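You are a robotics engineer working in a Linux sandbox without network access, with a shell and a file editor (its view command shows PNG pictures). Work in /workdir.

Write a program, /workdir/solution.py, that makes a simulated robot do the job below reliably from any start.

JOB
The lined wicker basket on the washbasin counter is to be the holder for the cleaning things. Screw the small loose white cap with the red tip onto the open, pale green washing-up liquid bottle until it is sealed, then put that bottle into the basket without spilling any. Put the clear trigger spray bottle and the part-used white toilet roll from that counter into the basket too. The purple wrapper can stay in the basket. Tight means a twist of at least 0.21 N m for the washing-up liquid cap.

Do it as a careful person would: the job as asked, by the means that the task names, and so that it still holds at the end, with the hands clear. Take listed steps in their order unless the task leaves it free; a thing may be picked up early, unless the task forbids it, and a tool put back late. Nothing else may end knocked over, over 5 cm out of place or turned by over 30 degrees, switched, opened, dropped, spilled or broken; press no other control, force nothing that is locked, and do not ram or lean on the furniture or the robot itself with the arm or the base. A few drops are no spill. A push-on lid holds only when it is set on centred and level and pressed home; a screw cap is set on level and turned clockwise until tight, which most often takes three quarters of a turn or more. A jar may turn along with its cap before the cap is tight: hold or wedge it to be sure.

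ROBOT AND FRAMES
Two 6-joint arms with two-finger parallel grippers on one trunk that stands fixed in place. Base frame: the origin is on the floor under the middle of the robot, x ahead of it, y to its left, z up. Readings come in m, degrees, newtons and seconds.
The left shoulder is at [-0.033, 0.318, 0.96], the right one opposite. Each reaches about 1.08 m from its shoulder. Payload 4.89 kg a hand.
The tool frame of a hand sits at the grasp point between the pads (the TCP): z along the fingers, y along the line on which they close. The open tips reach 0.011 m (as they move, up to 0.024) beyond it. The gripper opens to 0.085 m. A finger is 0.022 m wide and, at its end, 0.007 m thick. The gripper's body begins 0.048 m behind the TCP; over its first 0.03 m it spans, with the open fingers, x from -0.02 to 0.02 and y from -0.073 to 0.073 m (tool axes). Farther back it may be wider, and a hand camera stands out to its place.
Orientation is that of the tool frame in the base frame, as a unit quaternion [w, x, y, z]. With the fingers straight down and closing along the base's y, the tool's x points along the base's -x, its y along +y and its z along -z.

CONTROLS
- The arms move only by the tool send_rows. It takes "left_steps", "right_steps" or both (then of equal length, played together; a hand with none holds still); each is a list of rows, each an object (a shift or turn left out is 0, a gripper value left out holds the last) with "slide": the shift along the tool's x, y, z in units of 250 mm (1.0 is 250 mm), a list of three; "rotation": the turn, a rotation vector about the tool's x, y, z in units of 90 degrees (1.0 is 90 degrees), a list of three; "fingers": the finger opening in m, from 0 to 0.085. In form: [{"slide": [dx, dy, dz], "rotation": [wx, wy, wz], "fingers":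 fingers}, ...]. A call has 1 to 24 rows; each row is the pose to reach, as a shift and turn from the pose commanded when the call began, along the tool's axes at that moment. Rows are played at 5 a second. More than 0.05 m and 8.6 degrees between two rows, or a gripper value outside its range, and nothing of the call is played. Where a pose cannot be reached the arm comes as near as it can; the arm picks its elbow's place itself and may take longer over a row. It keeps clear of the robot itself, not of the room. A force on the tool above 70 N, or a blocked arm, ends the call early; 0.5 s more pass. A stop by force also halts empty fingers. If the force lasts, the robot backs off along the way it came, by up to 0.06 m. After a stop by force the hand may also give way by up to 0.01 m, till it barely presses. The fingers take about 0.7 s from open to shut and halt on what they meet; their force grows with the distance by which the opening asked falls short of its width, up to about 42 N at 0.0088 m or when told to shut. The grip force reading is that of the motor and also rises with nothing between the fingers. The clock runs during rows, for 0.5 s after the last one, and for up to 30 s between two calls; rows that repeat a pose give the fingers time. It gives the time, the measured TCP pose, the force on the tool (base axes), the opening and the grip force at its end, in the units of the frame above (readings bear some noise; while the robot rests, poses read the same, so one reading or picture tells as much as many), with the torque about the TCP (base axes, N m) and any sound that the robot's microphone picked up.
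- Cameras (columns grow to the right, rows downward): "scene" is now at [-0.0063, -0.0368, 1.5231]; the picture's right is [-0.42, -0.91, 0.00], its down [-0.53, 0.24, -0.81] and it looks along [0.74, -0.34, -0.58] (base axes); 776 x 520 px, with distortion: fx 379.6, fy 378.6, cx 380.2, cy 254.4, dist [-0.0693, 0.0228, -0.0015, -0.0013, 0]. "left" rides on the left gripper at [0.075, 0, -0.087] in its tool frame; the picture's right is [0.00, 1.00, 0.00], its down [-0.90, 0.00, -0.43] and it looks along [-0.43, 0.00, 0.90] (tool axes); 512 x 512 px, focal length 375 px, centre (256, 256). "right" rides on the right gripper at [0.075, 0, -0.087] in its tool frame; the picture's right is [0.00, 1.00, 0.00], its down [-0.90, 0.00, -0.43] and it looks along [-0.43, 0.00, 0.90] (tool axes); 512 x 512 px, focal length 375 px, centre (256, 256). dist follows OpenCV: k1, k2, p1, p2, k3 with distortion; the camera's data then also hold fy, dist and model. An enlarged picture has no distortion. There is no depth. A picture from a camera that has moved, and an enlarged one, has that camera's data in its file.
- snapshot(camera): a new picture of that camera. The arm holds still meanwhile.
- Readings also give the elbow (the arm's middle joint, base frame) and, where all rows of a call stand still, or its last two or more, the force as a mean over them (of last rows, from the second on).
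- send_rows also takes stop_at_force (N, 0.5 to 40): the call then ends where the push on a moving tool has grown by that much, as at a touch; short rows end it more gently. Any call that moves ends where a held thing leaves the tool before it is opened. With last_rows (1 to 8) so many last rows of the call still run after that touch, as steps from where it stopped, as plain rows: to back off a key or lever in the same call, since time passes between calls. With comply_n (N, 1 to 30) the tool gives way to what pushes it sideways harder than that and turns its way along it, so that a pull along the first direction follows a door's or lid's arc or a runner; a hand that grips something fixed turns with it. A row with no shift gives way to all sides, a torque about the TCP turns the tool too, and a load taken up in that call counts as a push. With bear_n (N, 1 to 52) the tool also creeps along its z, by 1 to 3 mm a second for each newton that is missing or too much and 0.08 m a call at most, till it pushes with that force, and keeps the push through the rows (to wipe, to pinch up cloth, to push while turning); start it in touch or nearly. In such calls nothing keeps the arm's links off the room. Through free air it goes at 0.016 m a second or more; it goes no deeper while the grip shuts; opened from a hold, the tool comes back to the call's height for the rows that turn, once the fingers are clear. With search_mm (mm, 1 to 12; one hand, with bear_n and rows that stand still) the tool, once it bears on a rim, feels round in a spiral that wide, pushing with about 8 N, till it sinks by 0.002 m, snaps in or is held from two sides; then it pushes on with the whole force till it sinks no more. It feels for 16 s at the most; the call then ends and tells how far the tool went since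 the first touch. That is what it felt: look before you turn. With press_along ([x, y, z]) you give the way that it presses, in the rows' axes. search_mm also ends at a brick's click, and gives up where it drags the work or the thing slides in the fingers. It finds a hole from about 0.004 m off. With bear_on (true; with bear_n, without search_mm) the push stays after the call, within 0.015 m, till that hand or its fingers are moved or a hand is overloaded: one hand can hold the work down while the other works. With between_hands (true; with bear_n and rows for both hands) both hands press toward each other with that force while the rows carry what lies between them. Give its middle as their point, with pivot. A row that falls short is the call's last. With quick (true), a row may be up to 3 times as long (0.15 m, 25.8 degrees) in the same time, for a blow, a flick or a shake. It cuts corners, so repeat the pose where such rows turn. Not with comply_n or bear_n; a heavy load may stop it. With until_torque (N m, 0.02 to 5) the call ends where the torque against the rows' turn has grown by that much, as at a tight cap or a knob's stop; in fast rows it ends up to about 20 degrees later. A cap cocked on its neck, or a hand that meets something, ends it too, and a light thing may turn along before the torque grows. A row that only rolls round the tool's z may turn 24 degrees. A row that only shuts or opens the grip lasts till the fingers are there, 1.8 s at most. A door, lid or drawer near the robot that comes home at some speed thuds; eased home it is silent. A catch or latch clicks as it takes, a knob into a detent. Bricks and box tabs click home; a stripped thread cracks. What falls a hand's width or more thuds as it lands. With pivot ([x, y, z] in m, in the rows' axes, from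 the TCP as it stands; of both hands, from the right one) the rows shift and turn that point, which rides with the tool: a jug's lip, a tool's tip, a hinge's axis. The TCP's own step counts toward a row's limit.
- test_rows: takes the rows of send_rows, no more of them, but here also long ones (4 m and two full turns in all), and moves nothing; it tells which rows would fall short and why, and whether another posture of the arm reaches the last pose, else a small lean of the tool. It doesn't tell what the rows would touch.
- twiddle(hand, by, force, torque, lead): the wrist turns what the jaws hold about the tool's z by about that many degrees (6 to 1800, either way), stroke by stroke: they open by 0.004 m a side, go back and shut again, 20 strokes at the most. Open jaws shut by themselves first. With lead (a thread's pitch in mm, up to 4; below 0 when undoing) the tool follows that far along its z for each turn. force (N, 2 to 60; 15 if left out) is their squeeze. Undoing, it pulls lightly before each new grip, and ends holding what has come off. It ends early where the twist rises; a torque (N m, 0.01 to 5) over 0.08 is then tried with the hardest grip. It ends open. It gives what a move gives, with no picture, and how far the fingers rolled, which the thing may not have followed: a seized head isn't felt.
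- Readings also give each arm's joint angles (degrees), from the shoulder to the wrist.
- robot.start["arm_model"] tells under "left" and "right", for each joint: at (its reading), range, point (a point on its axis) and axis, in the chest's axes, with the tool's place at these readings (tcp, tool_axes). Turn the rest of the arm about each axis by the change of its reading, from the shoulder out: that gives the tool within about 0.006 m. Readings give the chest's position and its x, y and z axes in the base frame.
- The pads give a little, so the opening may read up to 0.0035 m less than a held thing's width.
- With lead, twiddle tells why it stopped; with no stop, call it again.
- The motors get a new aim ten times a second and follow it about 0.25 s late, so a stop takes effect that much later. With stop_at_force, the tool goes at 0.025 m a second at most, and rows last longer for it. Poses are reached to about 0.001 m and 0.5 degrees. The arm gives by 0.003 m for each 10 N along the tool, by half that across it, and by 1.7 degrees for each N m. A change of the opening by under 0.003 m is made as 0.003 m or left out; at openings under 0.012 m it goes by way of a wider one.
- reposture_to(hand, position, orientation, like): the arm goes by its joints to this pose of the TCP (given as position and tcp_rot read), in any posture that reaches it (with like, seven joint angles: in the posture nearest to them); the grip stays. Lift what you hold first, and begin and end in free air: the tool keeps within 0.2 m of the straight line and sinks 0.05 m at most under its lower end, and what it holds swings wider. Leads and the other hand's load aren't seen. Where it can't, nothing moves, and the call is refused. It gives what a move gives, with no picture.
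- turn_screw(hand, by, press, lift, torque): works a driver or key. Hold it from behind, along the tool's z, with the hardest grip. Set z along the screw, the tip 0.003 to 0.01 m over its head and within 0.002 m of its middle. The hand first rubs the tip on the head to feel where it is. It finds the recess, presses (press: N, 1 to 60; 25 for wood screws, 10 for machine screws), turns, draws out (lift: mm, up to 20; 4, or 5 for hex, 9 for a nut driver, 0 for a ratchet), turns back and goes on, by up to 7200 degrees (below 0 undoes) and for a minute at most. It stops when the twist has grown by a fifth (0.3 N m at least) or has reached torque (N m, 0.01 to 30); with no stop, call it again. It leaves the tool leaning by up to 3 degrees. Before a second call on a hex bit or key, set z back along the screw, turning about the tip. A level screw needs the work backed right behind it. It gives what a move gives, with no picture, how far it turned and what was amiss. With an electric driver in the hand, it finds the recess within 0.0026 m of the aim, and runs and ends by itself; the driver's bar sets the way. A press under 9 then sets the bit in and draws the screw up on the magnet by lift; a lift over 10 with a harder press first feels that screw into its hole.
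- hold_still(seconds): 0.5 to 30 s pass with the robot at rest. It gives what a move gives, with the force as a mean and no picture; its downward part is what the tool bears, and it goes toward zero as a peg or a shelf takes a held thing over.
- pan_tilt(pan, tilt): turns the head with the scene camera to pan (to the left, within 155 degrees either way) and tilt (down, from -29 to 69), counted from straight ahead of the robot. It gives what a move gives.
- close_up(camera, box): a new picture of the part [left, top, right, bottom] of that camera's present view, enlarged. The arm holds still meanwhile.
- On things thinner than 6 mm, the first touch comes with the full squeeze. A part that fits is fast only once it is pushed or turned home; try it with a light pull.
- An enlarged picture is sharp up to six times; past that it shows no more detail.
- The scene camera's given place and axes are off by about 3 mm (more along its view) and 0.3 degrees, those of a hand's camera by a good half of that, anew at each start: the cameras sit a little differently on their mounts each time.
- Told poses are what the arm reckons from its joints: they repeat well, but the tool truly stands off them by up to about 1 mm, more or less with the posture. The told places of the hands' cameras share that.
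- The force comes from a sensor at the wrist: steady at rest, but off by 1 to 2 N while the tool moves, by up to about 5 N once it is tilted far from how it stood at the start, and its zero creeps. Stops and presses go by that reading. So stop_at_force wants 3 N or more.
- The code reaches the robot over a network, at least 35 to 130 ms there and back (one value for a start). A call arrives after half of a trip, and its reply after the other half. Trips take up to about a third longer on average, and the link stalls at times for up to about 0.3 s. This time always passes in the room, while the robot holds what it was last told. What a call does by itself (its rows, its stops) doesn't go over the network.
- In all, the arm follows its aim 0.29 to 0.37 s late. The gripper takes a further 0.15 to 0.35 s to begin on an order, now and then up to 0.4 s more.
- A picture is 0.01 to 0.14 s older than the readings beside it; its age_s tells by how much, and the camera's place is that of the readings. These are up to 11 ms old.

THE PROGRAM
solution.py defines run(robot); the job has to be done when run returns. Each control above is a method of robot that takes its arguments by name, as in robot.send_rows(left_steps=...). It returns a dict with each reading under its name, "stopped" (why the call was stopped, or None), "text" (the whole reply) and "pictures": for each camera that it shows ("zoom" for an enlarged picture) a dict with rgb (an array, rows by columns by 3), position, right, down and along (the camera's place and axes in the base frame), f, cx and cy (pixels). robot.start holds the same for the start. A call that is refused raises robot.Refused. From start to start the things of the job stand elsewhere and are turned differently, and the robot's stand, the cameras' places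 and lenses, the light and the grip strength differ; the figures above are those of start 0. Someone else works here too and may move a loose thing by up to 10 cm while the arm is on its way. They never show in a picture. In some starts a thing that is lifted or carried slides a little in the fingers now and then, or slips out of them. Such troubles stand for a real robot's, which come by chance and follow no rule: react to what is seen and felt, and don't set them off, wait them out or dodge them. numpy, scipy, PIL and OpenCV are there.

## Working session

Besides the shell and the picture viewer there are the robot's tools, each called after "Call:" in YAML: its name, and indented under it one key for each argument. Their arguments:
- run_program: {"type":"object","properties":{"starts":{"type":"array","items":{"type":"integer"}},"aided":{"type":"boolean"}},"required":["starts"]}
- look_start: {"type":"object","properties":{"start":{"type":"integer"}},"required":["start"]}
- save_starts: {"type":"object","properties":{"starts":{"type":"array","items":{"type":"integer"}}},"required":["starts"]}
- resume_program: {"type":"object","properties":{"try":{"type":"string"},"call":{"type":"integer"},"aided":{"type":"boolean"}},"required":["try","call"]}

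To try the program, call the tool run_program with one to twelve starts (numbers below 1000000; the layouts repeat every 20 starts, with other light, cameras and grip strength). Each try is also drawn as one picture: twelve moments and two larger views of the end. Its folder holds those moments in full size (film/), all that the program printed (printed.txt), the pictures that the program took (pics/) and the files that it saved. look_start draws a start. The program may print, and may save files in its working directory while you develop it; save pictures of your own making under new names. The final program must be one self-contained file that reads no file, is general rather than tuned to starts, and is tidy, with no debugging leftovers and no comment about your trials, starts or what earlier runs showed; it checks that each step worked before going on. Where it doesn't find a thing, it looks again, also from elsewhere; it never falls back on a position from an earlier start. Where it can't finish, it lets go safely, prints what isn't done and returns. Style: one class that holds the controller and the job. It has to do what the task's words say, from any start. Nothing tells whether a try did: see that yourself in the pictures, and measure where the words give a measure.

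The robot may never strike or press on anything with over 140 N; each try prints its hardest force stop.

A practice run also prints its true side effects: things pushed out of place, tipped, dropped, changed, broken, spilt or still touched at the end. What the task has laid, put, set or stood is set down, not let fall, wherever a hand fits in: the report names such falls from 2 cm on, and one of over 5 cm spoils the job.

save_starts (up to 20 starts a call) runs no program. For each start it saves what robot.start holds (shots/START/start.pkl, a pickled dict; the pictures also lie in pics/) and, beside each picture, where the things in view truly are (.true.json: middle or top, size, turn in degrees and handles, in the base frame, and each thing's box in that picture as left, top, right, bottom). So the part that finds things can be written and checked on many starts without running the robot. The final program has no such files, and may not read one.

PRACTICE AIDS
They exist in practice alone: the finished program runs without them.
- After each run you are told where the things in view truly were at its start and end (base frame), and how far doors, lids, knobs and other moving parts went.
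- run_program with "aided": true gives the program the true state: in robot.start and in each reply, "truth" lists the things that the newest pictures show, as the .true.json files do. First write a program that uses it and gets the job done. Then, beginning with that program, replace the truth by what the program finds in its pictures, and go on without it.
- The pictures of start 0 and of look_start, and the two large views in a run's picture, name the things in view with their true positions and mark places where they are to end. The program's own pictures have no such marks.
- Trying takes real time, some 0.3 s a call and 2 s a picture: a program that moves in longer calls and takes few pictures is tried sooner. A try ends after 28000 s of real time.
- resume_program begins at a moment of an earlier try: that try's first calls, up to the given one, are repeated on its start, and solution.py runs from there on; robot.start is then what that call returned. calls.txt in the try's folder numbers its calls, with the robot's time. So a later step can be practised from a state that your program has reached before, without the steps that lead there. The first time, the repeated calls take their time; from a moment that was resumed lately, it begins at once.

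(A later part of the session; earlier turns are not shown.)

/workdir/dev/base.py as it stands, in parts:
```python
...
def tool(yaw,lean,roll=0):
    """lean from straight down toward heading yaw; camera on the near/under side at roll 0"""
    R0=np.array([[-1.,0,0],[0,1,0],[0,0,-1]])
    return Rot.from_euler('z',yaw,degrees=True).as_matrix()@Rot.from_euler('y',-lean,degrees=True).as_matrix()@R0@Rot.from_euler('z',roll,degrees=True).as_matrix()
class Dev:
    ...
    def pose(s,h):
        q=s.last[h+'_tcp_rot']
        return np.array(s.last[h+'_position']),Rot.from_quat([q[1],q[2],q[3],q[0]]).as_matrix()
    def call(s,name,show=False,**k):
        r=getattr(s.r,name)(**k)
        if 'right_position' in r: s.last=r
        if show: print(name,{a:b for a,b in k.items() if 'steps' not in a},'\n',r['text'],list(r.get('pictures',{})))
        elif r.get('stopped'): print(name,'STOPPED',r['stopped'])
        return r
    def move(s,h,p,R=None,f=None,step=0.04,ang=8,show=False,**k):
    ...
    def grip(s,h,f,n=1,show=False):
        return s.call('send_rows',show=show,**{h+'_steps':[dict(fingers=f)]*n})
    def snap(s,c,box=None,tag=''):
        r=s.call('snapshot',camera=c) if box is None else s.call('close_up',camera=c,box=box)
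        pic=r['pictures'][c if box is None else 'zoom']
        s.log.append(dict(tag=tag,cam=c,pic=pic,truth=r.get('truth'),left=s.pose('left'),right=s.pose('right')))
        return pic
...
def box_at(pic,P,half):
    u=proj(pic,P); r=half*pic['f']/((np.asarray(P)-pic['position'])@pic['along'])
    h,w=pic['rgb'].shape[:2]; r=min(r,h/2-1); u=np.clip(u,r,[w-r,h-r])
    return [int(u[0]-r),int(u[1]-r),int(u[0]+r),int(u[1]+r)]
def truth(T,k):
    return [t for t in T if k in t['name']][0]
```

```bash
cd /workdir; cat > dev/util.py <<'EOF'
import numpy as np, cv2, pickle, json, glob
def proj(pic,P):
    d=np.asarray(P,float)-pic['position']; z=d@np.asarray(pic['along'])
    x=(d@np.asarray(pic['right']))/z; y=(d@np.asarray(pic['down']))/z
    if 'dist' in pic:
        k1,k2,p1,p2,k3=pic['dist']; r=x*x+y*y; g=1+k1*r+k2*r*r+k3*r**3
        x,y=x*g+2*p1*x*y+p2*(r+2*x*x),y*g+p1*(r+2*y*y)+2*p2*x*y
    return np.stack([pic['cx']+pic['f']*x,pic['cy']+pic.get('fy',pic['f'])*y],-1)
def rect(pic,o,u,v,ur,vr,res=0.0005,grid=0.01):
    a=np.arange(ur[0],ur[1],res); b=np.arange(vr[1],vr[0],-res)
    P=np.asarray(o)+a[None,:,None]*np.asarray(u)+b[:,None,None]*np.asarray(v)
    m=(proj(pic,P)-0.5).astype(np.float32)
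    im=cv2.remap(pic['rgb'],m[...,0],m[...,1],cv2.INTER_CUBIC)
    if grid:
        ov=im.copy()
        for g in np.arange(np.ceil(ur[0]/grid),ur[1]/grid):
            x=int(round((g*grid-ur[0])/res)); cv2.line(ov,(x,0),(x,im.shape[0]),(0,0,255) if g%5==0 else (0,200,255),1)
        for g in np.arange(np.ceil(vr[0]/grid),vr[1]/grid):
            y=int(round((vr[1]-g*grid)/res)); cv2.line(ov,(0,y),(im.shape[1],y),(0,0,255) if g%5==0 else (0,200,255),1)
        im=cv2.addWeighted(im,0.7,ov,0.3,0)
        for g in np.arange(np.ceil(vr[0]/grid),vr[1]/grid):
            if g%2==0: cv2.putText(im,'%d'%round(g*grid*1000),(0,int(round((vr[1]-g*grid)/res))+4),0,0.4,(255,0,0),1)
        for g in np.arange(np.ceil(ur[0]/grid),ur[1]/grid):
            if g%5==0: cv2.putText(im,'%d'%round(g*grid*1000),(int(round((g*grid-ur[0])/res))-10,10),0,0.4,(255,0,0),1)
    return im
def side(pic,c,ur,vr,res=0.0005,yaw=None,z0=0.848,grid=0.01):
    o=np.array([c[0],c[1],z0])
    if yaw is None:
        d=o-pic['position']; yaw=np.degrees(np.arctan2(d[1],d[0]))-90
    u=np.array([np.cos(np.radians(yaw)),np.sin(np.radians(yaw)),0])
    return rect(pic,o,u,[0,0,1],ur,vr,res,grid)
def hcat(ims):
    h=max(i.shape[0] for i in ims)
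    return np.hstack([np.pad(i,((0,h-i.shape[0]),(0,4),(0,0))) for i in ims])
def vcat(ims):
    w=max(i.shape[1] for i in ims)
    return np.vstack([np.pad(i,((0,4),(0,w-i.shape[1]),(0,0))) for i in ims])
def save(n,im): cv2.imwrite(n,im[...,::-1] if im.ndim==3 else im)
def load(d): return pickle.load(open(d+'/log.pkl','rb'))
EOF
python3 - <<'EOF'
import sys; sys.path.insert(0,'dev')
from util import *
A=load('runs/004_start11'); B=load('runs/004_start14')
ims=[side(A[1]['pic'],[0.839,-0.349],(-.05,.05),(-0.01,.28),0.0003,-89),
side(A[2]['pic'],[0.839,-0.349],(-.03,.03),(0.14,.21),0.00015,-89),
side(B[3]['pic'],[0.734,-0.402],(-.07,.07),(-0.01,.28),0.0003,-65),
side(B[6]['pic'],[0.62,-0.48],(-.025,.025),(-0.01,.05),0.00012,None)]
save('tmp/a.png',hcat(ims))
save('tmp/b.png',vcat([hcat([l['pic']['rgb'][:, 130:650] if l['pic']['rgb'].shape[1]>600 else l['pic']['rgb'] for l in B[-4:-1]]),hcat([B[-1]['pic']['rgb'][:, 130:650],B[4]['pic']['rgb'],B[8]['pic']['rgb']])]))
EOF
```

```text
(no output)
```

View /workdir/tmp/a.png

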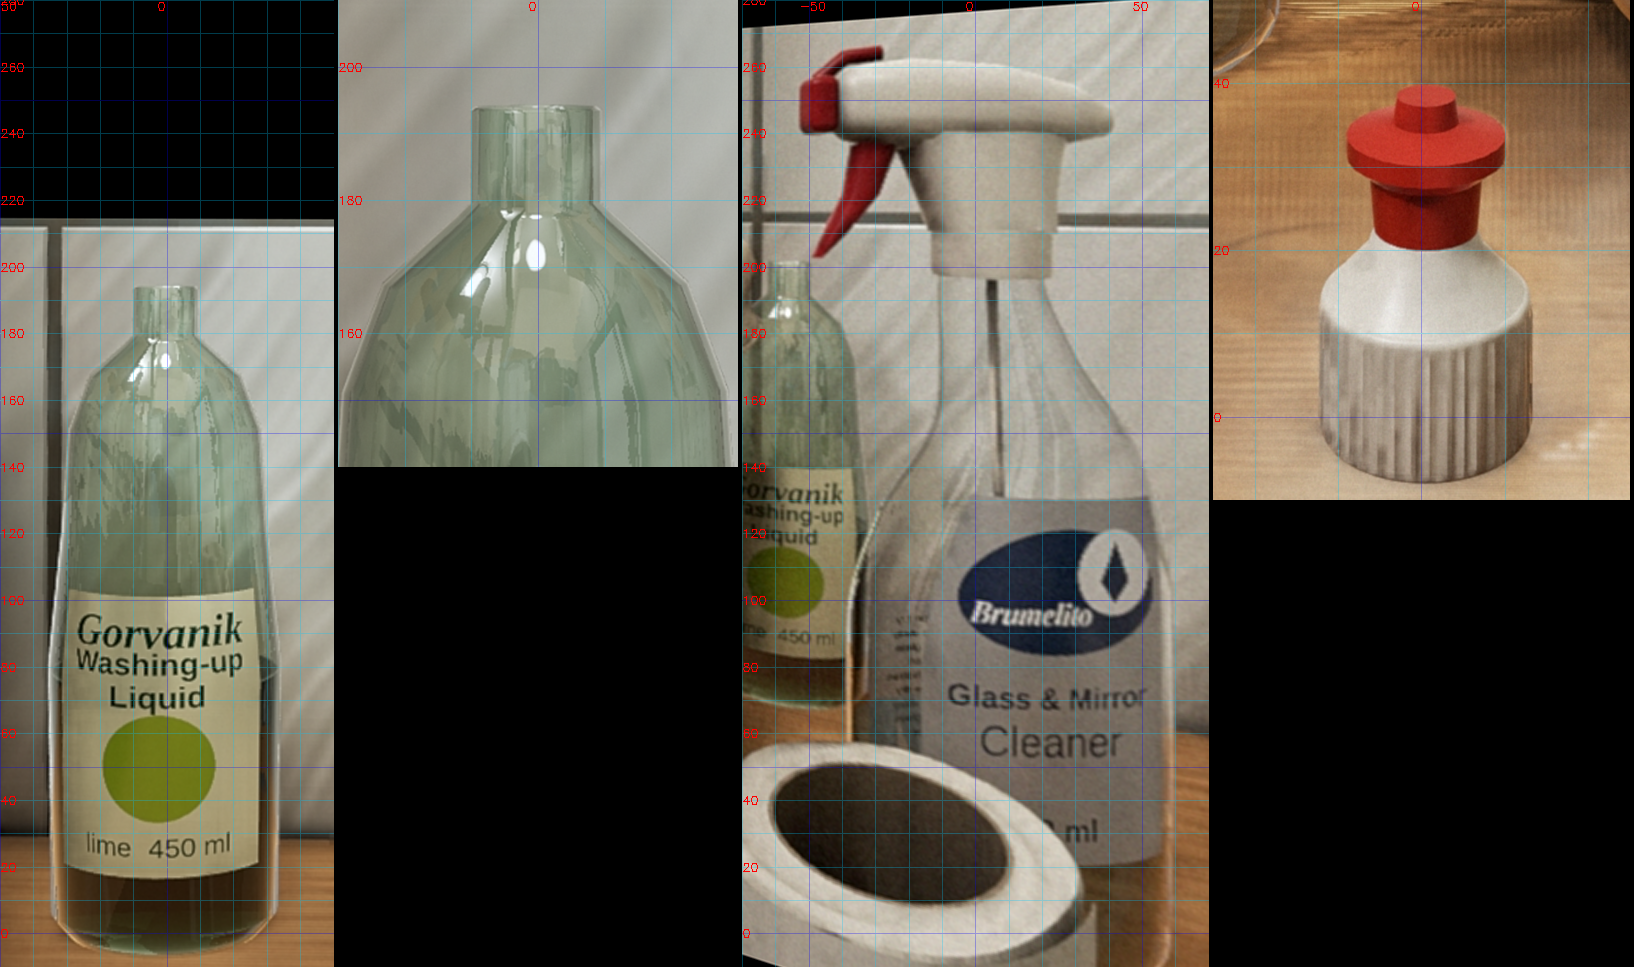

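View /workdir/tmp/b.png

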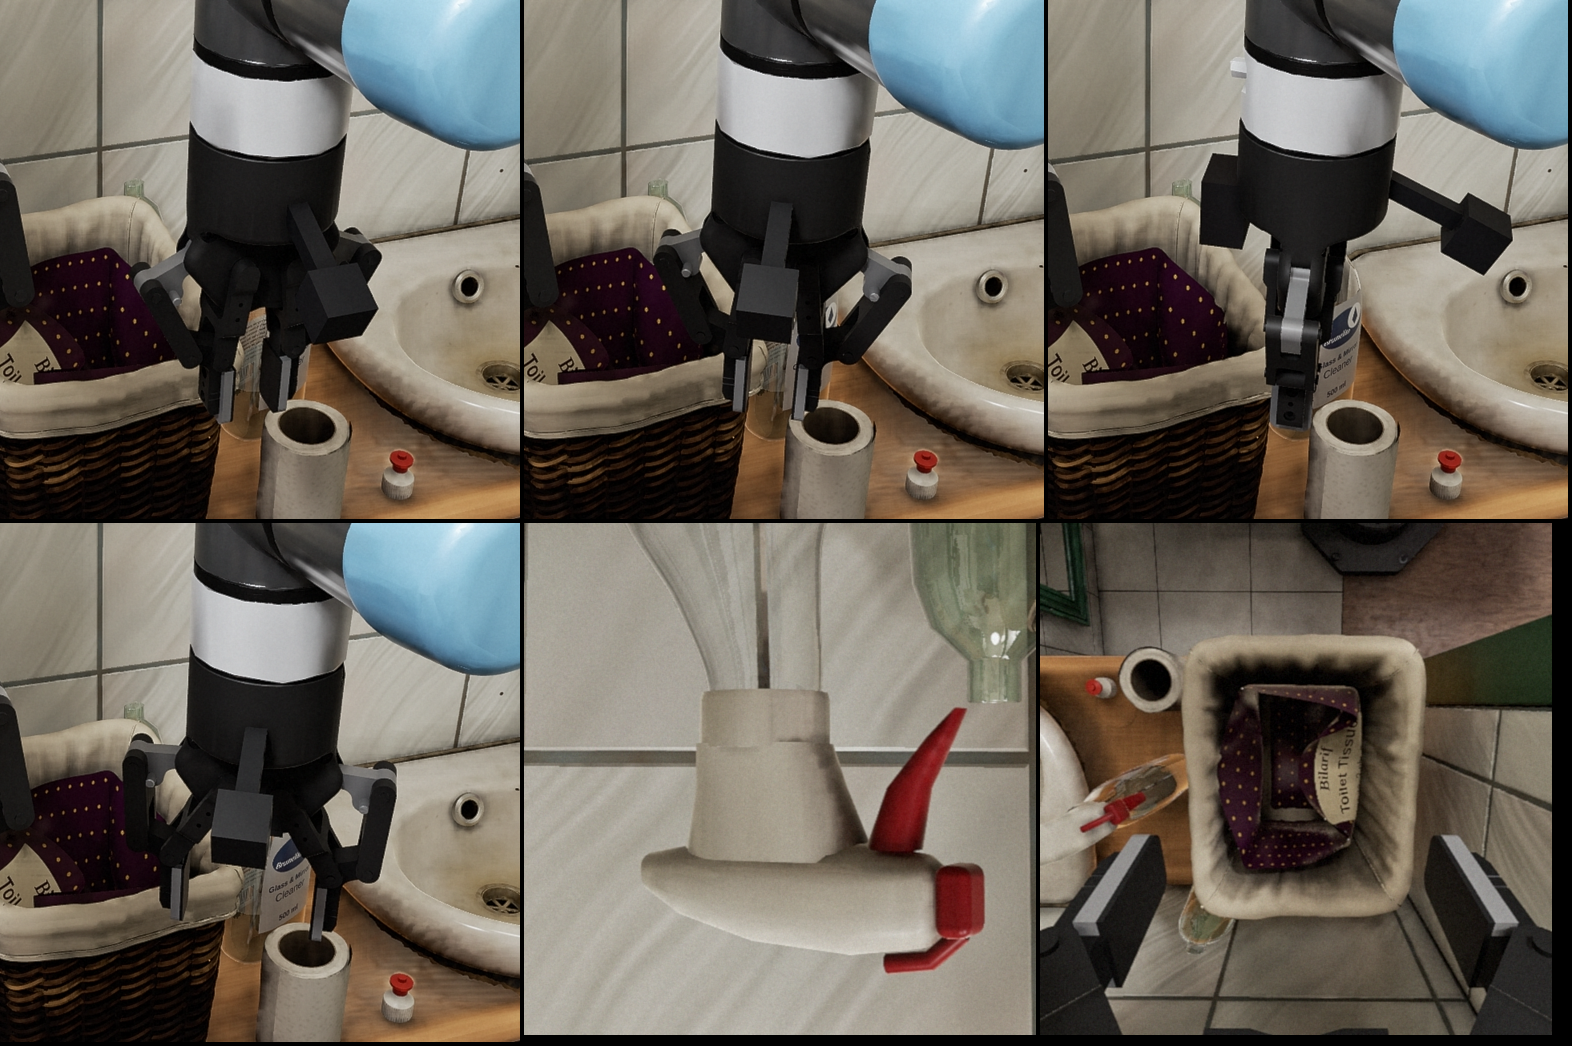

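```bash
cd /workdir; cat >> dev/base.py <<'EOF'
def st(d,tag,h='right'):
    r=d.last; p,R=d.pose(h)
    print(tag,'t',r['time'],'p',p,'yaw %.1f'%np.degrees(np.arctan2(-R[1,0],-R[0,0])),'F',r[h+'_ft_force'],'M',r[h+'_moment'],'w',r[h+'_grip_width'],r[h+'_grasp_force'],'|',r['stopped'],'|',[l for l in r['text'].split('\n') if not l.startswith(('left_','right_','time','chest','head','right joints','left joints'))])
def tr(d,keys,cam='scene'):
    d.snap(cam); T=d.log[-1]['truth']
    for t in T:
        if any(k in t['name'] for k in keys): print('    ',{a:b for a,b in t.items() if a not in('size','box')})
EOF
cat dev/base.py > solution.py; cat >> solution.py <<'EOF'
def run(robot):
    d=Dev(robot); T=robot.start['truth']; h='right'
    b=np.array(truth(T,'liquid bottle')['centre'])
    d.move(h,[0.55,-0.48,1.15],tool(0,0),f=0.045)
    d.move(h,[0.62,-0.48,0.95],tool(0,0),f=0.045); d.snap(h)
    d.move(h,[0.62,-0.48,0.874],tool(0,0)); st(d,'down'); d.snap(h)
    d.grip(h,0.0); st(d,'grip'); d.snap(h)
    d.move(h,[0.62,-0.48,0.95],tool(0,0)); st(d,'lift'); d.snap(h)
    d.move(h,[0.62,-0.45,1.16],tool(0,0))
    d.move(h,[b[0],b[1],1.16],tool(0,0)); d.snap(h)
    d.move(h,[b[0],b[1],1.075],tool(30,0)); st(d,'above'); d.snap(h)
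    p=d.snap('scene'); bx=box_at(p,[b[0],b[1],1.04],0.08); d.snap('scene',bx)
    d.move(h,[b[0],b[1],1.04],tool(30,0),stop_at_force=5,step=0.003); st(d,'touch'); d.snap('scene',bx)
    for i in range(10):
        d.call('send_rows',right_steps=[dict(rotation=[0,0,(k+1)*4/90]) for k in range(5)],bear_n=10,until_torque=0.3); st(d,'turn%d'%i)
        if i==2:
            tr(d,['liquid'])
            d.grip(h,0.036); p,R=d.pose(h); d.move(h,p,tool(30,0)); d.grip(h,0.0); st(d,'regrip')
        if i==5: break
    tr(d,['liquid']); d.snap('scene',bx)
    r=d.call('twiddle',hand=h,by=360,force=30,torque=0.3,lead=3,show=True)
    tr(d,['liquid']); d.snap('scene',bx);d.snap(h)
    d.save()
EOF
```

```text
(no output)
```

Call:
run_program:
  starts: [3]
  aided: true

```text
start 3: the program ran to its end; ended at 47 s after 34 calls; force stops 0; side effects: none; picture: runs/005_start3/film.png
truly, at the start (base frame, m): washing-up liquid bottle middle [0.817, -0.377, 0.944], turned -130.0 degrees; lined wicker basket middle [0.76, -0.189, 0.948], turned -5.0 degrees; glass cleaner spray middle [0.753, -0.473, 0.978], turned -8.0 degrees; part-used toilet roll middle [0.653, -0.366, 0.896], turned 124.0 degrees; dark teal towel middle [0.494, 0.343, 1.288], its own corners [[0.61, 0.317, 0.894], [0.386, 0.372, 0.886], [0.362, 0.341, 1.283], [0.593, 0.292, 1.274]], 7% lying open
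truly, at the end (base frame, m): washing-up liquid bottle middle [0.818, -0.377, 0.944], turned 155.0 degrees; lined wicker basket middle [0.76, -0.189, 0.948], turned -5.0 degrees; glass cleaner spray middle [0.753, -0.473, 0.978], turned -8.0 degrees; part-used toilet roll middle [0.653, -0.366, 0.896], turned 124.0 degrees; washing-up liquid cap middle [0.818, -0.377, 1.048], turned -25.0 degrees; purple toilet roll pack middle [0.761, -0.181, 0.922]; dark teal towel middle [0.494, 0.343, 1.288], its own corners [[0.61, 0.317, 0.894], [0.386, 0.372, 0.886], [0.362, 0.341, 1.283], [0.593, 0.292, 1.274]], 7% lying open; blue tap lever middle [0.849, -0.704, 1.248], turned to 0.0 degrees (shut 0.0, open 90.0)
truly, parts that move: red spray trigger turns from 0 (shut) to 22 (open) degrees: -0 at the start, -0 to -0 on the way, -0 at the end; hot tap knob turns from 0 (shut) to 90 (open) degrees: 0 at the start, 0 to 0 on the way, 0 at the end; blue tap lever turns from 0 (shut) to 90 (open) degrees: 0 at the start, 0 to 0 on the way, 0 at the end; hand soap pump slides from 0 (shut) to 12 (open) mm: -0 at the start, -0 to -0 on the way, -0 at the end
 19.6 p [ 0.8166 -0.377   1.0566] yaw -10.0 F [-2.1, 0.2, 9.3] M [0.06, 0.14, 0.06] w 0.0249 31.1 | None | []
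turn2 t 21.2 p [ 0.8166 -0.3769  1.0566] yaw -29.9 F [-2.1, 0.4, 10.8] M [0.05, 0.15, 0.04] w 0.0249 30.8 | None | []
     {'name': 'washing-up liquid bottle', 'centre': [0.816, -0.377, 0.944], 'yaw': -131.0, 'tilt': 0, 'foot_top_z': [0.848, 1.04]}
     {'name': 'washing-up liquid cap', 'centre': [0.816, -0.377, 1.049], 'yaw': 150.0, 'tilt': 0, 'foot_top_z': [1.03, 1.069]}
  short by 0.0052 at [ 0.8173 -0.3773  1.0563]
regrip t 26.6 p [ 0.8168 -0.3769  1.0512] yaw 29.8 F [0.0, 0.1, -0.3] M [0.02, 0.02, 0.01] w 0.0249 31.1 | None | []
turn3 t 28.3 p [ 0.8168 -0.3769  1.0509] yaw 10.1 F [-0.3, 0.5, 8.6] M [-0.08, -0.04, 0.04] w 0.0249 30.5 | None | []
turn4 t 29.9 p [ 0.8167 -0.3768  1.0507] yaw -9.8 F [-0.5, 0.5, 8.9] M [-0.19, 0.15, 0.02] w 0.0249 31.0 | None | []
turn5 t 31.6 p [ 0.8163 -0.3772  1.0503] yaw -30.0 F [-0.6, 0.3, 10.1] M [-0.12, 0.21, 0.03] w 0.0249 30.9 | None | []
     {'name': 'washing-up liquid bottle', 'centre': [0.816, -0.377, 0.944], 'yaw': -133.0, 'tilt': 0, 'foot_top_z': [0.848, 1.04]}
     {'name': 'washing-up liquid cap', 'centre': [0.816, -0.377, 1.049], 'yaw': 90.0, 'tilt': 0, 'foot_top_z': [1.029, 1.068]}
twiddle {'hand': 'right', 'by': 360, 'force': 30, 'torque': 0.3, 'lead': 3} 
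 time: 47.1
left_position: [0.3878, -0.0167, 1.2392]
left_tcp_rot: [0.0, 0.0, 1.0, 0.0]
left_ft_force: [-0.5, -0.1, 0.5]
left_mean force: [-0.48, 0.02, 0.55]
left_moment: [0.01, -0.08, 0.0]
left_grip_width: 0.0851
left_grasp_force: 0.1
left_joint angles: [38.9, 6.7, 0.0, 68.6, 75.3, 90.0, 38.9]
left_elbow: [0.0938, 0.383, 1.3819]
right_position: [0.8161, -0.3764, 1.0487]
right_tcp_rot: [0.005, 0.951, 0.31, 0.004]
right_ft_force: [-0.1, -0.4, 0.0]
right_mean force: [-0.36, -0.31, 0.43]
right_moment: [0.07, -0.01, -0.01]
right_grip_width: 0.0375
right_grasp_force: 0.0
right_joint angles: [-6.8, 36.2, 0.0, 55.8, 92.7, 90.3, 137.1]
right_elbow: [0.3099, -0.443, 1.3032]
chest position: [0.0002, -0.0, 0.9601]
chest axes: [[1.0, 0.0, 0.0], [0.0, 1.0, 0.0], [0.0, 0.0, 1.0]]
head pan, tilt: [-24.7, 44.8]
fingers rolled: 82.0
strokes: 3
stopped: the twist at the wrist rose to the torque asked for []
     {'name': 'washing-up liquid bottle', 'centre': [0.818, -0.377, 0.944], 'yaw': 155.0, 'tilt': 0, 'foot_top_z': [0.848, 1.04]}
     {'name': 'washing-up liquid cap', 'centre': [0.818, -0.377, 1.048], 'yaw': -25.0, 'tilt': 0, 'foot_top_z': [1.029, 1.068]}
```

```bash
cd /workdir; head -12 runs/005_start3/printed.txt; cat runs/005_start3/calls.txt | tr '\n' ';'; python3 - <<'EOF'
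import sys; sys.path.insert(0,'dev')
from util import *
A=load('runs/005_start3')
ims=[cv2.resize(l['pic']['rgb'],(400,400*l['pic']['rgb'].shape[0]//l['pic']['rgb'].shape[1])) for l in A if 'dist' not in l['pic']]
print(len(ims))
save('tmp/a.png',vcat([hcat(ims[i:i+4]) for i in range(0,len(ims),4)]))
EOF
```

```text
down t 5.4 p [ 0.6202 -0.4806  0.874 ] yaw 0.0 F [-0.3, 0.0, -0.2] M [-0.01, -0.03, 0.02] w 0.0451 0.1 | None | []
grip t 7.3 p [ 0.6203 -0.4807  0.875 ] yaw 0.0 F [-0.1, -0.2, -0.2] M [0.04, 0.0, 0.02] w 0.0249 31.0 | None | []
lift t 8.4 p [ 0.6203 -0.4805  0.9493] yaw -0.0 F [-0.2, 0.0, -0.7] M [0.01, -0.03, 0.01] w 0.0249 30.8 | None | []
above t 13.8 p [ 0.8166 -0.3767  1.0745] yaw 30.1 F [-0.4, -0.4, -0.4] M [0.07, -0.09, 0.03] w 0.0249 30.7 | None | []
send_rows STOPPED stopped in row 9 (right hand): the force on the tool changed by as much as was asked; the commanded pose now lies on the row's line, as far along as the tool got
  short by 0.017 at [ 0.817 -0.377  1.04 ]
touch t 16.2 p [ 0.8163 -0.3769  1.057 ] yaw 30.0 F [-0.1, -0.1, 0.6] M [0.03, 0.04, 0.01] w 0.0249 30.8 | stopped in row 9 (right hand): the force on the tool changed by as much as was asked; the commanded pose now lies on the row's line, as far along as the tool got | ["stopped in row 9 (right hand): the force on the tool changed by as much as was asked; the commanded pose now lies on the row's line, as far along as the tool got"]
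turn0 t 17.9 p [ 0.8167 -0.3769  1.0568] yaw 10.0 F [-1.7, 0.2, 9.2] M [0.03, 0.18, 0.03] w 0.0249 31.1 | None | []
turn1 t 19.6 p [ 0.8166 -0.377   1.0566] yaw -10.0 F [-2.1, 0.2, 9.3] M [0.06, 0.14, 0.06] w 0.0249 31.1 | None | []
turn2 t 21.2 p [ 0.8166 -0.3769  1.0566] yaw -29.9 F [-2.1, 0.4, 10.8] M [0.05, 0.15, 0.04] w 0.0249 30.8 | None | []
     {'name': 'washing-up liquid bottle', 'centre': [0.816, -0.377, 0.944], 'yaw': -131.0, 'tilt': 0, 'foot_top_z': [0.848, 1.04]}
     {'name': 'washing-up liquid cap', 'centre': [0.816, -0.377, 1.049], 'yaw': 150.0, 'tilt': 0, 'foot_top_z': [1.03, 1.069]}
1 2.5 s send_rows;2 4.3 s send_rows;3 4.3 s snapshot;4 5.4 s send_rows;5 5.4 s snapshot;6 7.3 s send_rows;7 7.3 s snapshot;8 8.4 s send_rows;9 8.4 s snapshot;10 10.3 s send_rows;11 12.3 s send_rows;12 12.3 s snapshot;13 13.8 s send_rows;14 13.8 s snapshot;15 13.9 s snapshot;16 13.9 s close_up;17 16.2 s send_rows;18 16.3 s close_up;19 17.9 s send_rows;20 19.6 s send_rows;21 21.2 s send_rows;22 21.3 s snapshot;23 23.1 s send_rows;24 25.4 s send_rows;25 26.6 s send_rows;26 28.3 s send_rows;27 29.9 s send_rows;28 31.6 s send_rows;29 31.6 s snapshot;30 31.7 s close_up;31 47.1 s twiddle;32 47.2 s snapshot;33 47.2 s close_up;34 47.3 s snapshot;11
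```

View /workdir/tmp/a.png

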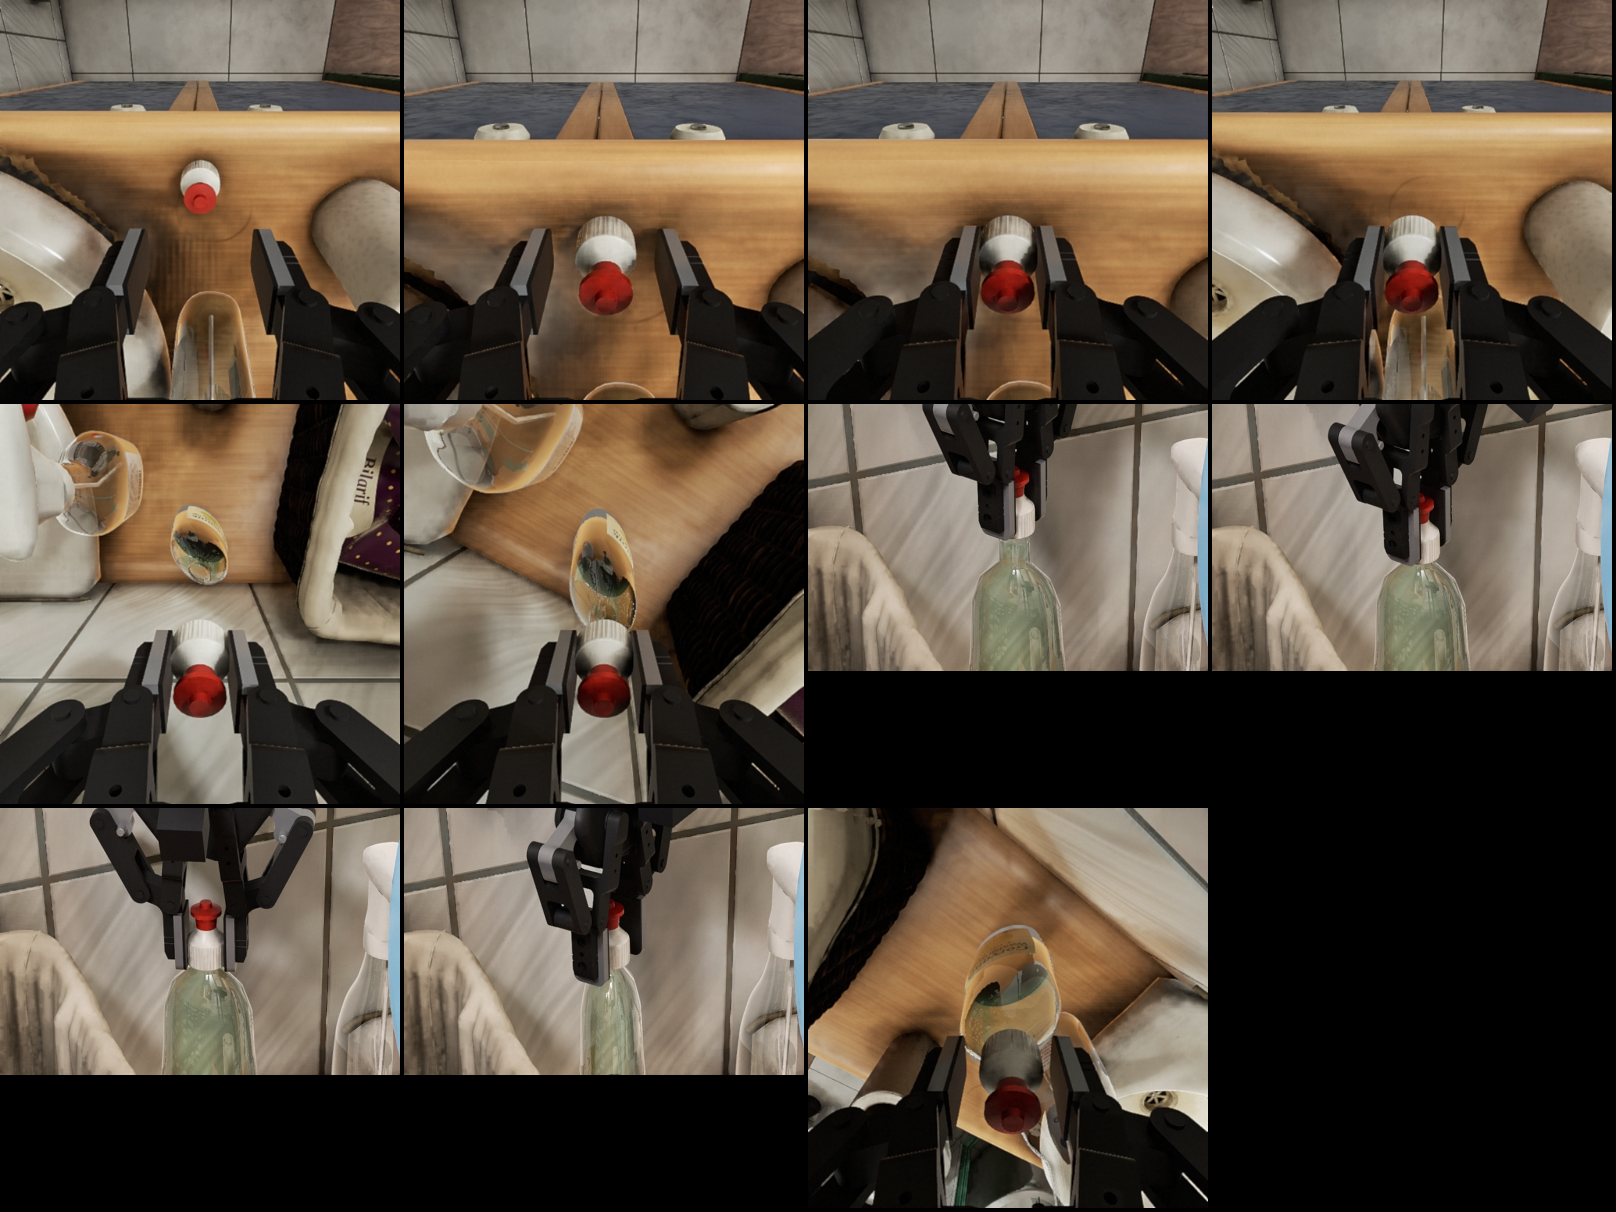

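```bash
cd /workdir; cat dev/base.py > solution.py; cat >> solution.py <<'EOF'
def run(robot):
    d=Dev(robot); h='right'
    d.call('hold_still',seconds=0.5); st(d,'start')
    z0=d.pose(h)[0]
    done=False
    for s in range(8):
        for i in range(4):
            r=d.call('send_rows',right_steps=[dict(rotation=[0,0,(k+1)*4/90]) for k in range(5)],bear_n=25,until_torque=0.3); st(d,'turn%d.%d'%(s,i))
            if r['stopped']: done=True; break
        tr(d,['liquid'])
        if done: break
        p,R=d.pose(h)
        d.call('send_rows',right_steps=[dict(slide=[0,0,-0.0075/0.25])]); st(d,'relax')
        d.grip(h,0.036); d.move(h,[p[0],p[1],p[2]+0.0005],tool(30,0)); d.grip(h,0.0); st(d,'regrip')
    for i in range(3):
        d.call('hold_still',seconds=0.5); st(d,'hold')
    d.save()
EOF
```

```text
(no output)
```

Call:
resume_program:
  try: "runs/005_start3"
  call: 17
  aided: true

```text
start 3: the program ran to its end; ended at 110 s after 63 calls; force stops 0; side effects: dish soap/cap is still touched; picture: runs/006_start3/film.png
truly, at the start (base frame, m): washing-up liquid bottle middle [0.817, -0.377, 0.944], turned -130.0 degrees; lined wicker basket middle [0.76, -0.189, 0.948], turned -5.0 degrees; glass cleaner spray middle [0.753, -0.473, 0.978], turned -8.0 degrees; part-used toilet roll middle [0.653, -0.366, 0.896], turned 124.0 degrees; dark teal towel middle [0.494, 0.343, 1.288], its own corners [[0.61, 0.317, 0.894], [0.386, 0.372, 0.886], [0.362, 0.341, 1.283], [0.593, 0.292, 1.274]], 7% lying open
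truly, at the end (base frame, m): washing-up liquid bottle middle [0.851, -0.413, 0.946], turned 31.0 degrees; lined wicker basket middle [0.76, -0.189, 0.948], turned -5.0 degrees; glass cleaner spray middle [0.753, -0.473, 0.978], turned -8.0 degrees; part-used toilet roll middle [0.653, -0.366, 0.896], turned 124.0 degrees; purple toilet roll pack middle [0.761, -0.181, 0.922]; dark teal towel middle [0.494, 0.343, 1.288], its own corners [[0.61, 0.317, 0.894], [0.386, 0.372, 0.886], [0.362, 0.341, 1.283], [0.593, 0.292, 1.274]], 7% lying open; blue tap lever middle [0.849, -0.704, 1.248], turned to 0.0 degrees (shut 0.0, open 90.0)
truly, parts that move: red spray trigger turns from 0 (shut) to 22 (open) degrees: -0 at the start, -0 to -0 on the way, -0 at the end; hot tap knob turns from 0 (shut) to 90 (open) degrees: 0 at the start, 0 to 0 on the way, 0 at the end; blue tap lever turns from 0 (shut) to 90 (open) degrees: 0 at the start, 0 to 0 on the way, 0 at the end; hand soap pump slides from 0 (shut) to 12 (open) mm: -0 at the start, -0 to -0 on the way, -0 at the end
 M [-0.37, 0.07, 0.05] w 0.0 24.4 | None | []
turn5.3 t 92.3 p [ 0.8156 -0.3755  1.0241] yaw -50.7 F [-1.4, 3.6, 25.7] M [-0.2, 0.12, 0.04] w 0.0 24.6 | None | []
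     {'name': 'washing-up liquid bottle', 'centre': [0.828, -0.403, 0.948], 'yaw': 32.0, 'tilt': 11, 'foot_top_z': [0.846, 1.049]}
     {'name': 'washing-up liquid cap', 'centre': [0.811, -0.41, 1.049], 'yaw': 144.0, 'tilt': 11, 'foot_top_z': [1.027, 1.072]}
relax t 93.3 p [ 0.816  -0.3763  1.0246] yaw -50.8 F [-0.5, 1.3, 12.2] M [-0.16, 0.07, 0.02] w 0.0 24.7 | None | []
  short by 0.0059 at [ 0.8156 -0.3755  1.0246]
regrip t 99.7 p [ 0.8149 -0.3761  1.0188] yaw 30.4 F [-0.2, -0.4, -0.4] M [0.05, 0.0, -0.01] w 0.0 25.3 | None | []
turn6.0 t 101.4 p [ 0.8151 -0.3759  0.9887] yaw 10.1 F [-0.2, -0.1, 0.2] M [0.02, -0.01, 0.0] w 0.0 24.7 | None | []
turn6.1 t 103.0 p [ 0.8147 -0.3757  0.9596] yaw -9.9 F [0.0, -0.3, 0.0] M [0.05, 0.01, 0.02] w 0.0 24.7 | None | []
turn6.2 t 104.7 p [ 0.8145 -0.3754  0.9303] yaw -29.9 F [0.0, 0.1, 0.0] M [-0.02, -0.01, 0.01] w 0.0 24.4 | None | []
send_rows STOPPED stopped in row 5 (right hand): the arm was blocked (forearm on something outside); the commanded pose is now the measured one
turn6.3 t 106.9 p [ 0.8179 -0.3777  0.9415] yaw -41.6 F [0.1, -0.2, -0.4] M [0.05, 0.02, -0.01] w 0.0 25.8 | stopped in row 5 (right hand): the arm was blocked (forearm on something outside); the commanded pose is now the measured one | ['the right forearm leant on something, up to 78 N', 'hardest press of base, trunk or arm so far: 76 N', 'stops so far: 1', 'stopped in row 5 (right hand): the arm was blocked (forearm on something outside); the commanded pose is now the measured one']
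     {'name': 'washing-up liquid bottle', 'centre': [0.851, -0.413, 0.946], 'yaw': 31.0, 'tilt': 12, 'foot_top_z': [0.847, 1.045]}
     {'name': 'washing-up liquid cap', 'centre': [0.86, -0.431, 1.047], 'yaw': 144.0, 'tilt': 12, 'foot_top_z': [1.025, 1.07]}
hold t 108.0 p [ 0.818  -0.3778  0.9416] yaw -41.5 F [0.0, 0.0, -0.2] M [0.01, 0.01, -0.01] w 0.0 24.6 | None | ['hardest press of base, trunk or arm so far: 76 N', 'stops so far: 1']
hold t 109.0 p [ 0.818  -0.3778  0.9416] yaw -41.5 F [-0.1, -0.1, -0.3] M [0.03, -0.01, 0.0] w 0.0 25.0 | None | ['hardest press of base, trunk or arm so far: 76 N', 'stops so far: 1']
hold t 110.1 p [ 0.818  -0.3778  0.9416] yaw -41.5 F [-0.2, -0.1, -0.1] M [0.03, -0.02, -0.02] w 0.0 25.1 | None | ['hardest press of base, trunk or arm so far: 76 N', 'stops so far: 1']
```

```bash
cd /workdir; head -42 runs/006_start3/printed.txt | cut -c1-170
```

```text
start t 17.3 p [ 0.8169 -0.3775  1.0571] yaw 30.0 F [-0.9, 0.1, 0.4] M [0.05, 0.05, 0.02] w 0.0249 30.7 | None | []
turn0.0 t 18.9 p [ 0.8165 -0.3772  1.0567] yaw 10.0 F [-4.0, 0.7, 25.4] M [0.07, 0.31, 0.03] w 0.0249 31.0 | None | []
turn0.1 t 20.6 p [ 0.8164 -0.377   1.0566] yaw -10.1 F [-2.7, 0.2, 24.9] M [-0.05, 0.19, 0.05] w 0.0249 30.8 | None | []
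turn0.2 t 22.2 p [ 0.8164 -0.377   1.0564] yaw -30.1 F [-3.2, 0.6, 24.7] M [-0.05, 0.12, 0.04] w 0.0249 30.5 | None | []
turn0.3 t 23.9 p [ 0.8164 -0.377   1.0561] yaw -49.7 F [-2.5, 0.6, 23.3] M [-0.03, 0.2, 0.03] w 0.0249 31.2 | None | []
     {'name': 'washing-up liquid bottle', 'centre': [0.816, -0.377, 0.944], 'yaw': -131.0, 'tilt': 0, 'foot_top_z': [0.848, 1.04]}
     {'name': 'washing-up liquid cap', 'centre': [0.816, -0.377, 1.049], 'yaw': 130.0, 'tilt': 0, 'foot_top_z': [1.03, 1.069]}
relax t 24.8 p [ 0.8169 -0.3773  1.0562] yaw -49.8 F [-1.4, -0.1, 11.0] M [0.0, 0.08, 0.01] w 0.0249 30.9 | None | []
  short by 0.0058 at [ 0.8164 -0.377   1.0566]
regrip t 30.5 p [ 0.8168 -0.3769  1.0508] yaw 29.5 F [-0.1, 0.0, 0.0] M [0.03, -0.01, 0.01] w 0.0244 31.0 | None | []
turn1.0 t 32.3 p [ 0.8163 -0.3764  1.0507] yaw 9.8 F [1.1, 1.9, 23.9] M [-0.05, 0.11, 0.03] w 0.0244 31.1 | None | []
turn1.1 t 33.9 p [ 0.8163 -0.3767  1.0504] yaw -10.1 F [0.0, -0.3, 26.0] M [-0.17, 0.19, 0.04] w 0.0244 31.1 | None | []
turn1.2 t 35.6 p [ 0.8162 -0.3769  1.0502] yaw -30.3 F [-0.9, -0.3, 26.0] M [-0.02, 0.07, 0.03] w 0.0244 31.3 | None | []
turn1.3 t 37.2 p [ 0.8162 -0.3769  1.0501] yaw -50.1 F [-0.7, -0.2, 24.4] M [-0.03, 0.08, 0.03] w 0.0244 30.4 | None | []
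     {'name': 'washing-up liquid bottle', 'centre': [0.816, -0.376, 0.944], 'yaw': -132.0, 'tilt': 0, 'foot_top_z': [0.848, 1.04]}
     {'name': 'washing-up liquid cap', 'centre': [0.815, -0.376, 1.048], 'yaw': 50.0, 'tilt': 0, 'foot_top_z': [1.029, 1.068]}
relax t 38.1 p [ 0.8163 -0.3769  1.0501] yaw -50.2 F [-0.3, 0.1, 11.0] M [-0.05, -0.04, 0.03] w 0.0244 30.7 | None | []
  short by 0.0063 at [ 0.8162 -0.3769  1.0506]
regrip t 43.9 p [ 0.8167 -0.3767  1.0442] yaw 30.0 F [-0.2, 0.2, 0.0] M [0.03, 0.0, 0.01] w 0.0244 30.9 | None | []
turn2.0 t 45.5 p [ 0.8166 -0.3763  1.0438] yaw 10.3 F [-0.8, 1.8, 24.8] M [-0.05, 0.14, 0.06] w 0.0244 30.7 | None | []
turn2.1 t 47.6 p [ 0.8173 -0.3766  1.0434] yaw -9.6 F [1.4, 1.5, 24.3] M [-0.14, -0.01, 0.15] w 0.0244 30.8 | None | []
turn2.2 t 49.2 p [ 0.8175 -0.3767  1.0434] yaw -29.4 F [-1.0, 0.2, 26.5] M [-0.2, 0.07, 0.13] w 0.0244 30.5 | None | []
turn2.3 t 50.9 p [ 0.818  -0.3776  1.0435] yaw -49.7 F [0.9, -1.9, 25.2] M [-0.26, 0.18, 0.26] w 0.0244 30.7 | None | []
     {'name': 'washing-up liquid bottle', 'centre': [0.817, -0.377, 0.944], 'yaw': 170.0, 'tilt': 0, 'foot_top_z': [0.848, 1.04]}
     {'name': 'washing-up liquid cap', 'centre': [0.817, -0.377, 1.048], 'yaw': -29.0, 'tilt': 0, 'foot_top_z': [1.028, 1.068]}
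relax t 51.9 p [ 0.8179 -0.3775  1.0435] yaw -49.9 F [0.9, -2.2, 10.9] M [-0.22, -0.1, 0.03] w 0.0244 30.8 | None | []
  short by 0.007 at [ 0.818  -0.3776  1.044 ]
regrip t 57.6 p [ 0.8166 -0.3771  1.043 ] yaw 30.0 F [-1.3, 0.2, 10.3] M [-0.08, -0.15, -0.06] w 0.0244 30.7 | None | []
turn3.0 t 60.0 p [ 0.8173 -0.3771  1.043 ] yaw 10.4 F [0.7, -1.2, 24.9] M [-0.14, -0.05, 0.28] w 0.0244 30.8 | None | []
turn3.1 t 61.8 p [ 0.8172 -0.3773  1.043 ] yaw -9.6 F [0.5, -1.0, 24.9] M [-0.15, -0.06, 0.27] w 0.0244 31.3 | None | []
turn3.2 t 63.4 p [ 0.817  -0.3767  1.043 ] yaw -29.5 F [-0.1, -1.3, 24.8] M [-0.14, -0.1, 0.26] w 0.0244 30.6 | None | []
turn3.3 t 65.1 p [ 0.8173 -0.3772  1.043 ] yaw -49.7 F [1.4, -1.2, 24.7] M [-0.32, 0.01, 0.15] w 0.0244 30.8 | None | []
     {'name': 'washing-up liquid bottle', 'centre': [0.818, -0.378, 0.944], 'yaw': 98.0, 'tilt': 0, 'foot_top_z': [0.848, 1.04]}
     {'name': 'washing-up liquid cap', 'centre': [0.818, -0.378, 1.048], 'yaw': -105.0, 'tilt': 0, 'foot_top_z': [1.028, 1.067]}
relax t 66.0 p [ 0.8173 -0.3772  1.043 ] yaw -49.8 F [1.5, -0.6, 12.2] M [-0.34, -0.1, 0.08] w 0.0244 30.5 | None | []
  short by 0.0046 at [ 0.8173 -0.3772  1.0435]
regrip t 72.1 p [ 0.8169 -0.3774  1.0434] yaw 29.9 F [1.4, -0.6, 12.5] M [0.07, -0.17, -0.02] w 0.0277 31.1 | None | []
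turn4.0 t 74.2 p [ 0.8171 -0.3754  1.0442] yaw 10.3 F [0.6, 3.4, 25.3] M [0.25, -0.3, 0.08] w 0.0244 30.6 | None | []
turn4.1 t 75.8 p [ 0.8171 -0.3768  1.0442] yaw -9.8 F [1.1, 0.5, 24.7] M [0.16, -0.19, 0.12] w 0.0244 30.8 | None | []
turn4.2 t 77.5 p [ 0.8176 -0.3759  1.044 ] yaw -29.7 F [1.9, 3.0, 24.9] M [0.38, -0.32, 0.13] w 0.0241 30.5 | None | []
turn4.3 t 79.1 p [ 0.8181 -0.3758  1.0439] yaw -49.5 F [2.6, 2.2, 26.3] M [0.21, -0.3, 0.13] w 0.0241 30.9 | None | []
     {'name': 'washing-up liquid bottle', 'centre': [0.827, -0.386, 0.944], 'yaw': 78.0, 'tilt': 1, 'foot_top_z': [0.848, 1.04]}
```

```bash
cd /workdir; cat dev/base.py > solution.py; cat >> solution.py <<'EOF'
def run(robot):
    d=Dev(robot); h='right'
    d.call('hold_still',seconds=0.5); st(d,'start')
    z0=d.pose(h)[0]
    done=False
    for s in range(6):
        for i in range(4):
            r=d.call('send_rows',right_steps=[dict(rotation=[0,0,(k+1)*4/90]) for k in range(5)],bear_n=36,until_torque=0.3); st(d,'turn%d.%d'%(s,i))
            if r['stopped']: done=True; break
        tr(d,['liquid'])
        d.call('send_rows',right_steps=[{}]*5,bear_n=1); st(d,'relax')
        if done: break
        p,R=d.pose(h)
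        d.grip(h,0.036); st(d,'open'); d.move(h,p,tool(30,0)); d.grip(h,0.0); st(d,'regrip')
    d.grip(h,0.036); st(d,'open')
    p,R=d.pose(h); d.move(h,p+[0,0,0.1]); tr(d,['liquid'])
    d.save()
EOF
```

```text
(no output)
```

Call:
resume_program:
  try: "runs/005_start3"
  call: 17
  aided: true

```text
start 3: the program ran to its end; ended at 78 s after 43 calls; force stops 0; side effects: none; picture: runs/007_start3/film.png
truly, at the start (base frame, m): washing-up liquid bottle middle [0.817, -0.377, 0.944], turned -130.0 degrees; lined wicker basket middle [0.76, -0.189, 0.948], turned -5.0 degrees; glass cleaner spray middle [0.753, -0.473, 0.978], turned -8.0 degrees; part-used toilet roll middle [0.653, -0.366, 0.896], turned 124.0 degrees; dark teal towel middle [0.494, 0.343, 1.288], its own corners [[0.61, 0.317, 0.894], [0.386, 0.372, 0.886], [0.362, 0.341, 1.283], [0.593, 0.292, 1.274]], 7% lying open
truly, at the end (base frame, m): washing-up liquid bottle middle [0.817, -0.376, 0.944], turned 163.0 degrees; lined wicker basket middle [0.76, -0.189, 0.948], turned -5.0 degrees; glass cleaner spray middle [0.753, -0.473, 0.978], turned -8.0 degrees; part-used toilet roll middle [0.653, -0.366, 0.896], turned 124.0 degrees; washing-up liquid cap middle [0.817, -0.376, 1.047], turned -120.0 degrees; purple toilet roll pack middle [0.761, -0.181, 0.922]; dark teal towel middle [0.494, 0.343, 1.288], its own corners [[0.61, 0.317, 0.894], [0.386, 0.372, 0.886], [0.362, 0.341, 1.283], [0.593, 0.292, 1.274]], 7% lying open
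truly, parts that move: blue tap lever turns from 0 (shut) to 90 (open) degrees: 0 at the start, 0 to 0 on the way, 0 at the end
.1 F [0.1, -0.1, -0.4] M [0.02, 0.01, 0.0] w 0.0356 0.0 | None | []
regrip t 57.9 p [ 0.8165 -0.3776  1.0532] yaw 29.8 F [-0.1, -0.1, 0.0] M [0.04, -0.01, 0.01] w 0.0249 31.3 | None | []
turn3.0 t 59.5 p [ 0.8167 -0.3757  1.0525] yaw 10.3 F [-1.8, 3.2, 35.5] M [0.06, 0.03, 0.17] w 0.0249 31.2 | None | []
turn3.1 t 61.2 p [ 0.817  -0.3765  1.0514] yaw -9.8 F [1.2, 0.3, 34.6] M [0.09, -0.07, 0.29] w 0.0249 30.7 | None | []
turn3.2 t 62.8 p [ 0.8167 -0.3775  1.0507] yaw -29.4 F [-0.2, -1.1, 35.9] M [-0.04, -0.04, 0.35] w 0.0249 30.8 | None | []
turn3.3 t 64.5 p [ 0.8165 -0.3774  1.0504] yaw -49.5 F [-1.2, -1.0, 35.9] M [-0.05, 0.03, 0.37] w 0.0244 30.7 | None | []
     {'name': 'washing-up liquid bottle', 'centre': [0.817, -0.378, 0.944], 'yaw': -177.0, 'tilt': 0, 'foot_top_z': [0.848, 1.04]}
     {'name': 'washing-up liquid cap', 'centre': [0.817, -0.378, 1.047], 'yaw': -101.0, 'tilt': 0, 'foot_top_z': [1.027, 1.067]}
relax t 66.2 p [ 0.8164 -0.3769  1.0505] yaw -50.2 F [0.6, -0.9, 1.5] M [-0.12, -0.39, 0.0] w 0.0244 30.7 | None | []
open t 67.4 p [ 0.816  -0.3776  1.0496] yaw -50.2 F [-0.1, -0.3, -0.3] M [0.05, -0.02, -0.01] w 0.0356 0.0 | None | []
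regrip t 71.7 p [ 0.8163 -0.377   1.0509] yaw 29.9 F [0.3, -0.4, -0.1] M [0.05, 0.01, 0.01] w 0.0244 31.1 | None | []
send_rows STOPPED stopped in row 5 (right hand): the torque grew by the amount asked; the commanded pose is now the measured one
turn4.0 t 73.7 p [ 0.8169 -0.3758  1.0506] yaw 10.7 F [-1.0, 0.1, 2.1] M [0.01, -0.02, 0.0] w 0.0244 30.5 | stopped in row 5 (right hand): the torque grew by the amount asked; the commanded pose is now the measured one | ['stopped in row 5 (right hand): the torque grew by the amount asked; the commanded pose is now the measured one']
     {'name': 'washing-up liquid bottle', 'centre': [0.817, -0.376, 0.944], 'yaw': 163.0, 'tilt': 0, 'foot_top_z': [0.848, 1.04]}
     {'name': 'washing-up liquid cap', 'centre': [0.817, -0.376, 1.047], 'yaw': -120.0, 'tilt': 0, 'foot_top_z': [1.028, 1.067]}
relax t 75.4 p [ 0.8174 -0.3761  1.0506] yaw 10.7 F [-1.2, 0.2, 1.8] M [0.04, 0.02, 0.0] w 0.0244 30.9 | None | []
open t 76.7 p [ 0.8174 -0.3761  1.0501] yaw 10.7 F [-0.1, -0.3, -0.2] M [0.03, -0.02, 0.02] w 0.0356 0.0 | None | []
     {'name': 'washing-up liquid bottle', 'centre': [0.817, -0.376, 0.944], 'yaw': 163.0, 'tilt': 0, 'foot_top_z': [0.848, 1.04]}
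     {'name': 'washing-up liquid cap', 'centre': [0.817, -0.376, 1.047], 'yaw': -120.0, 'tilt': 0, 'foot_top_z': [1.028, 1.067]}
```

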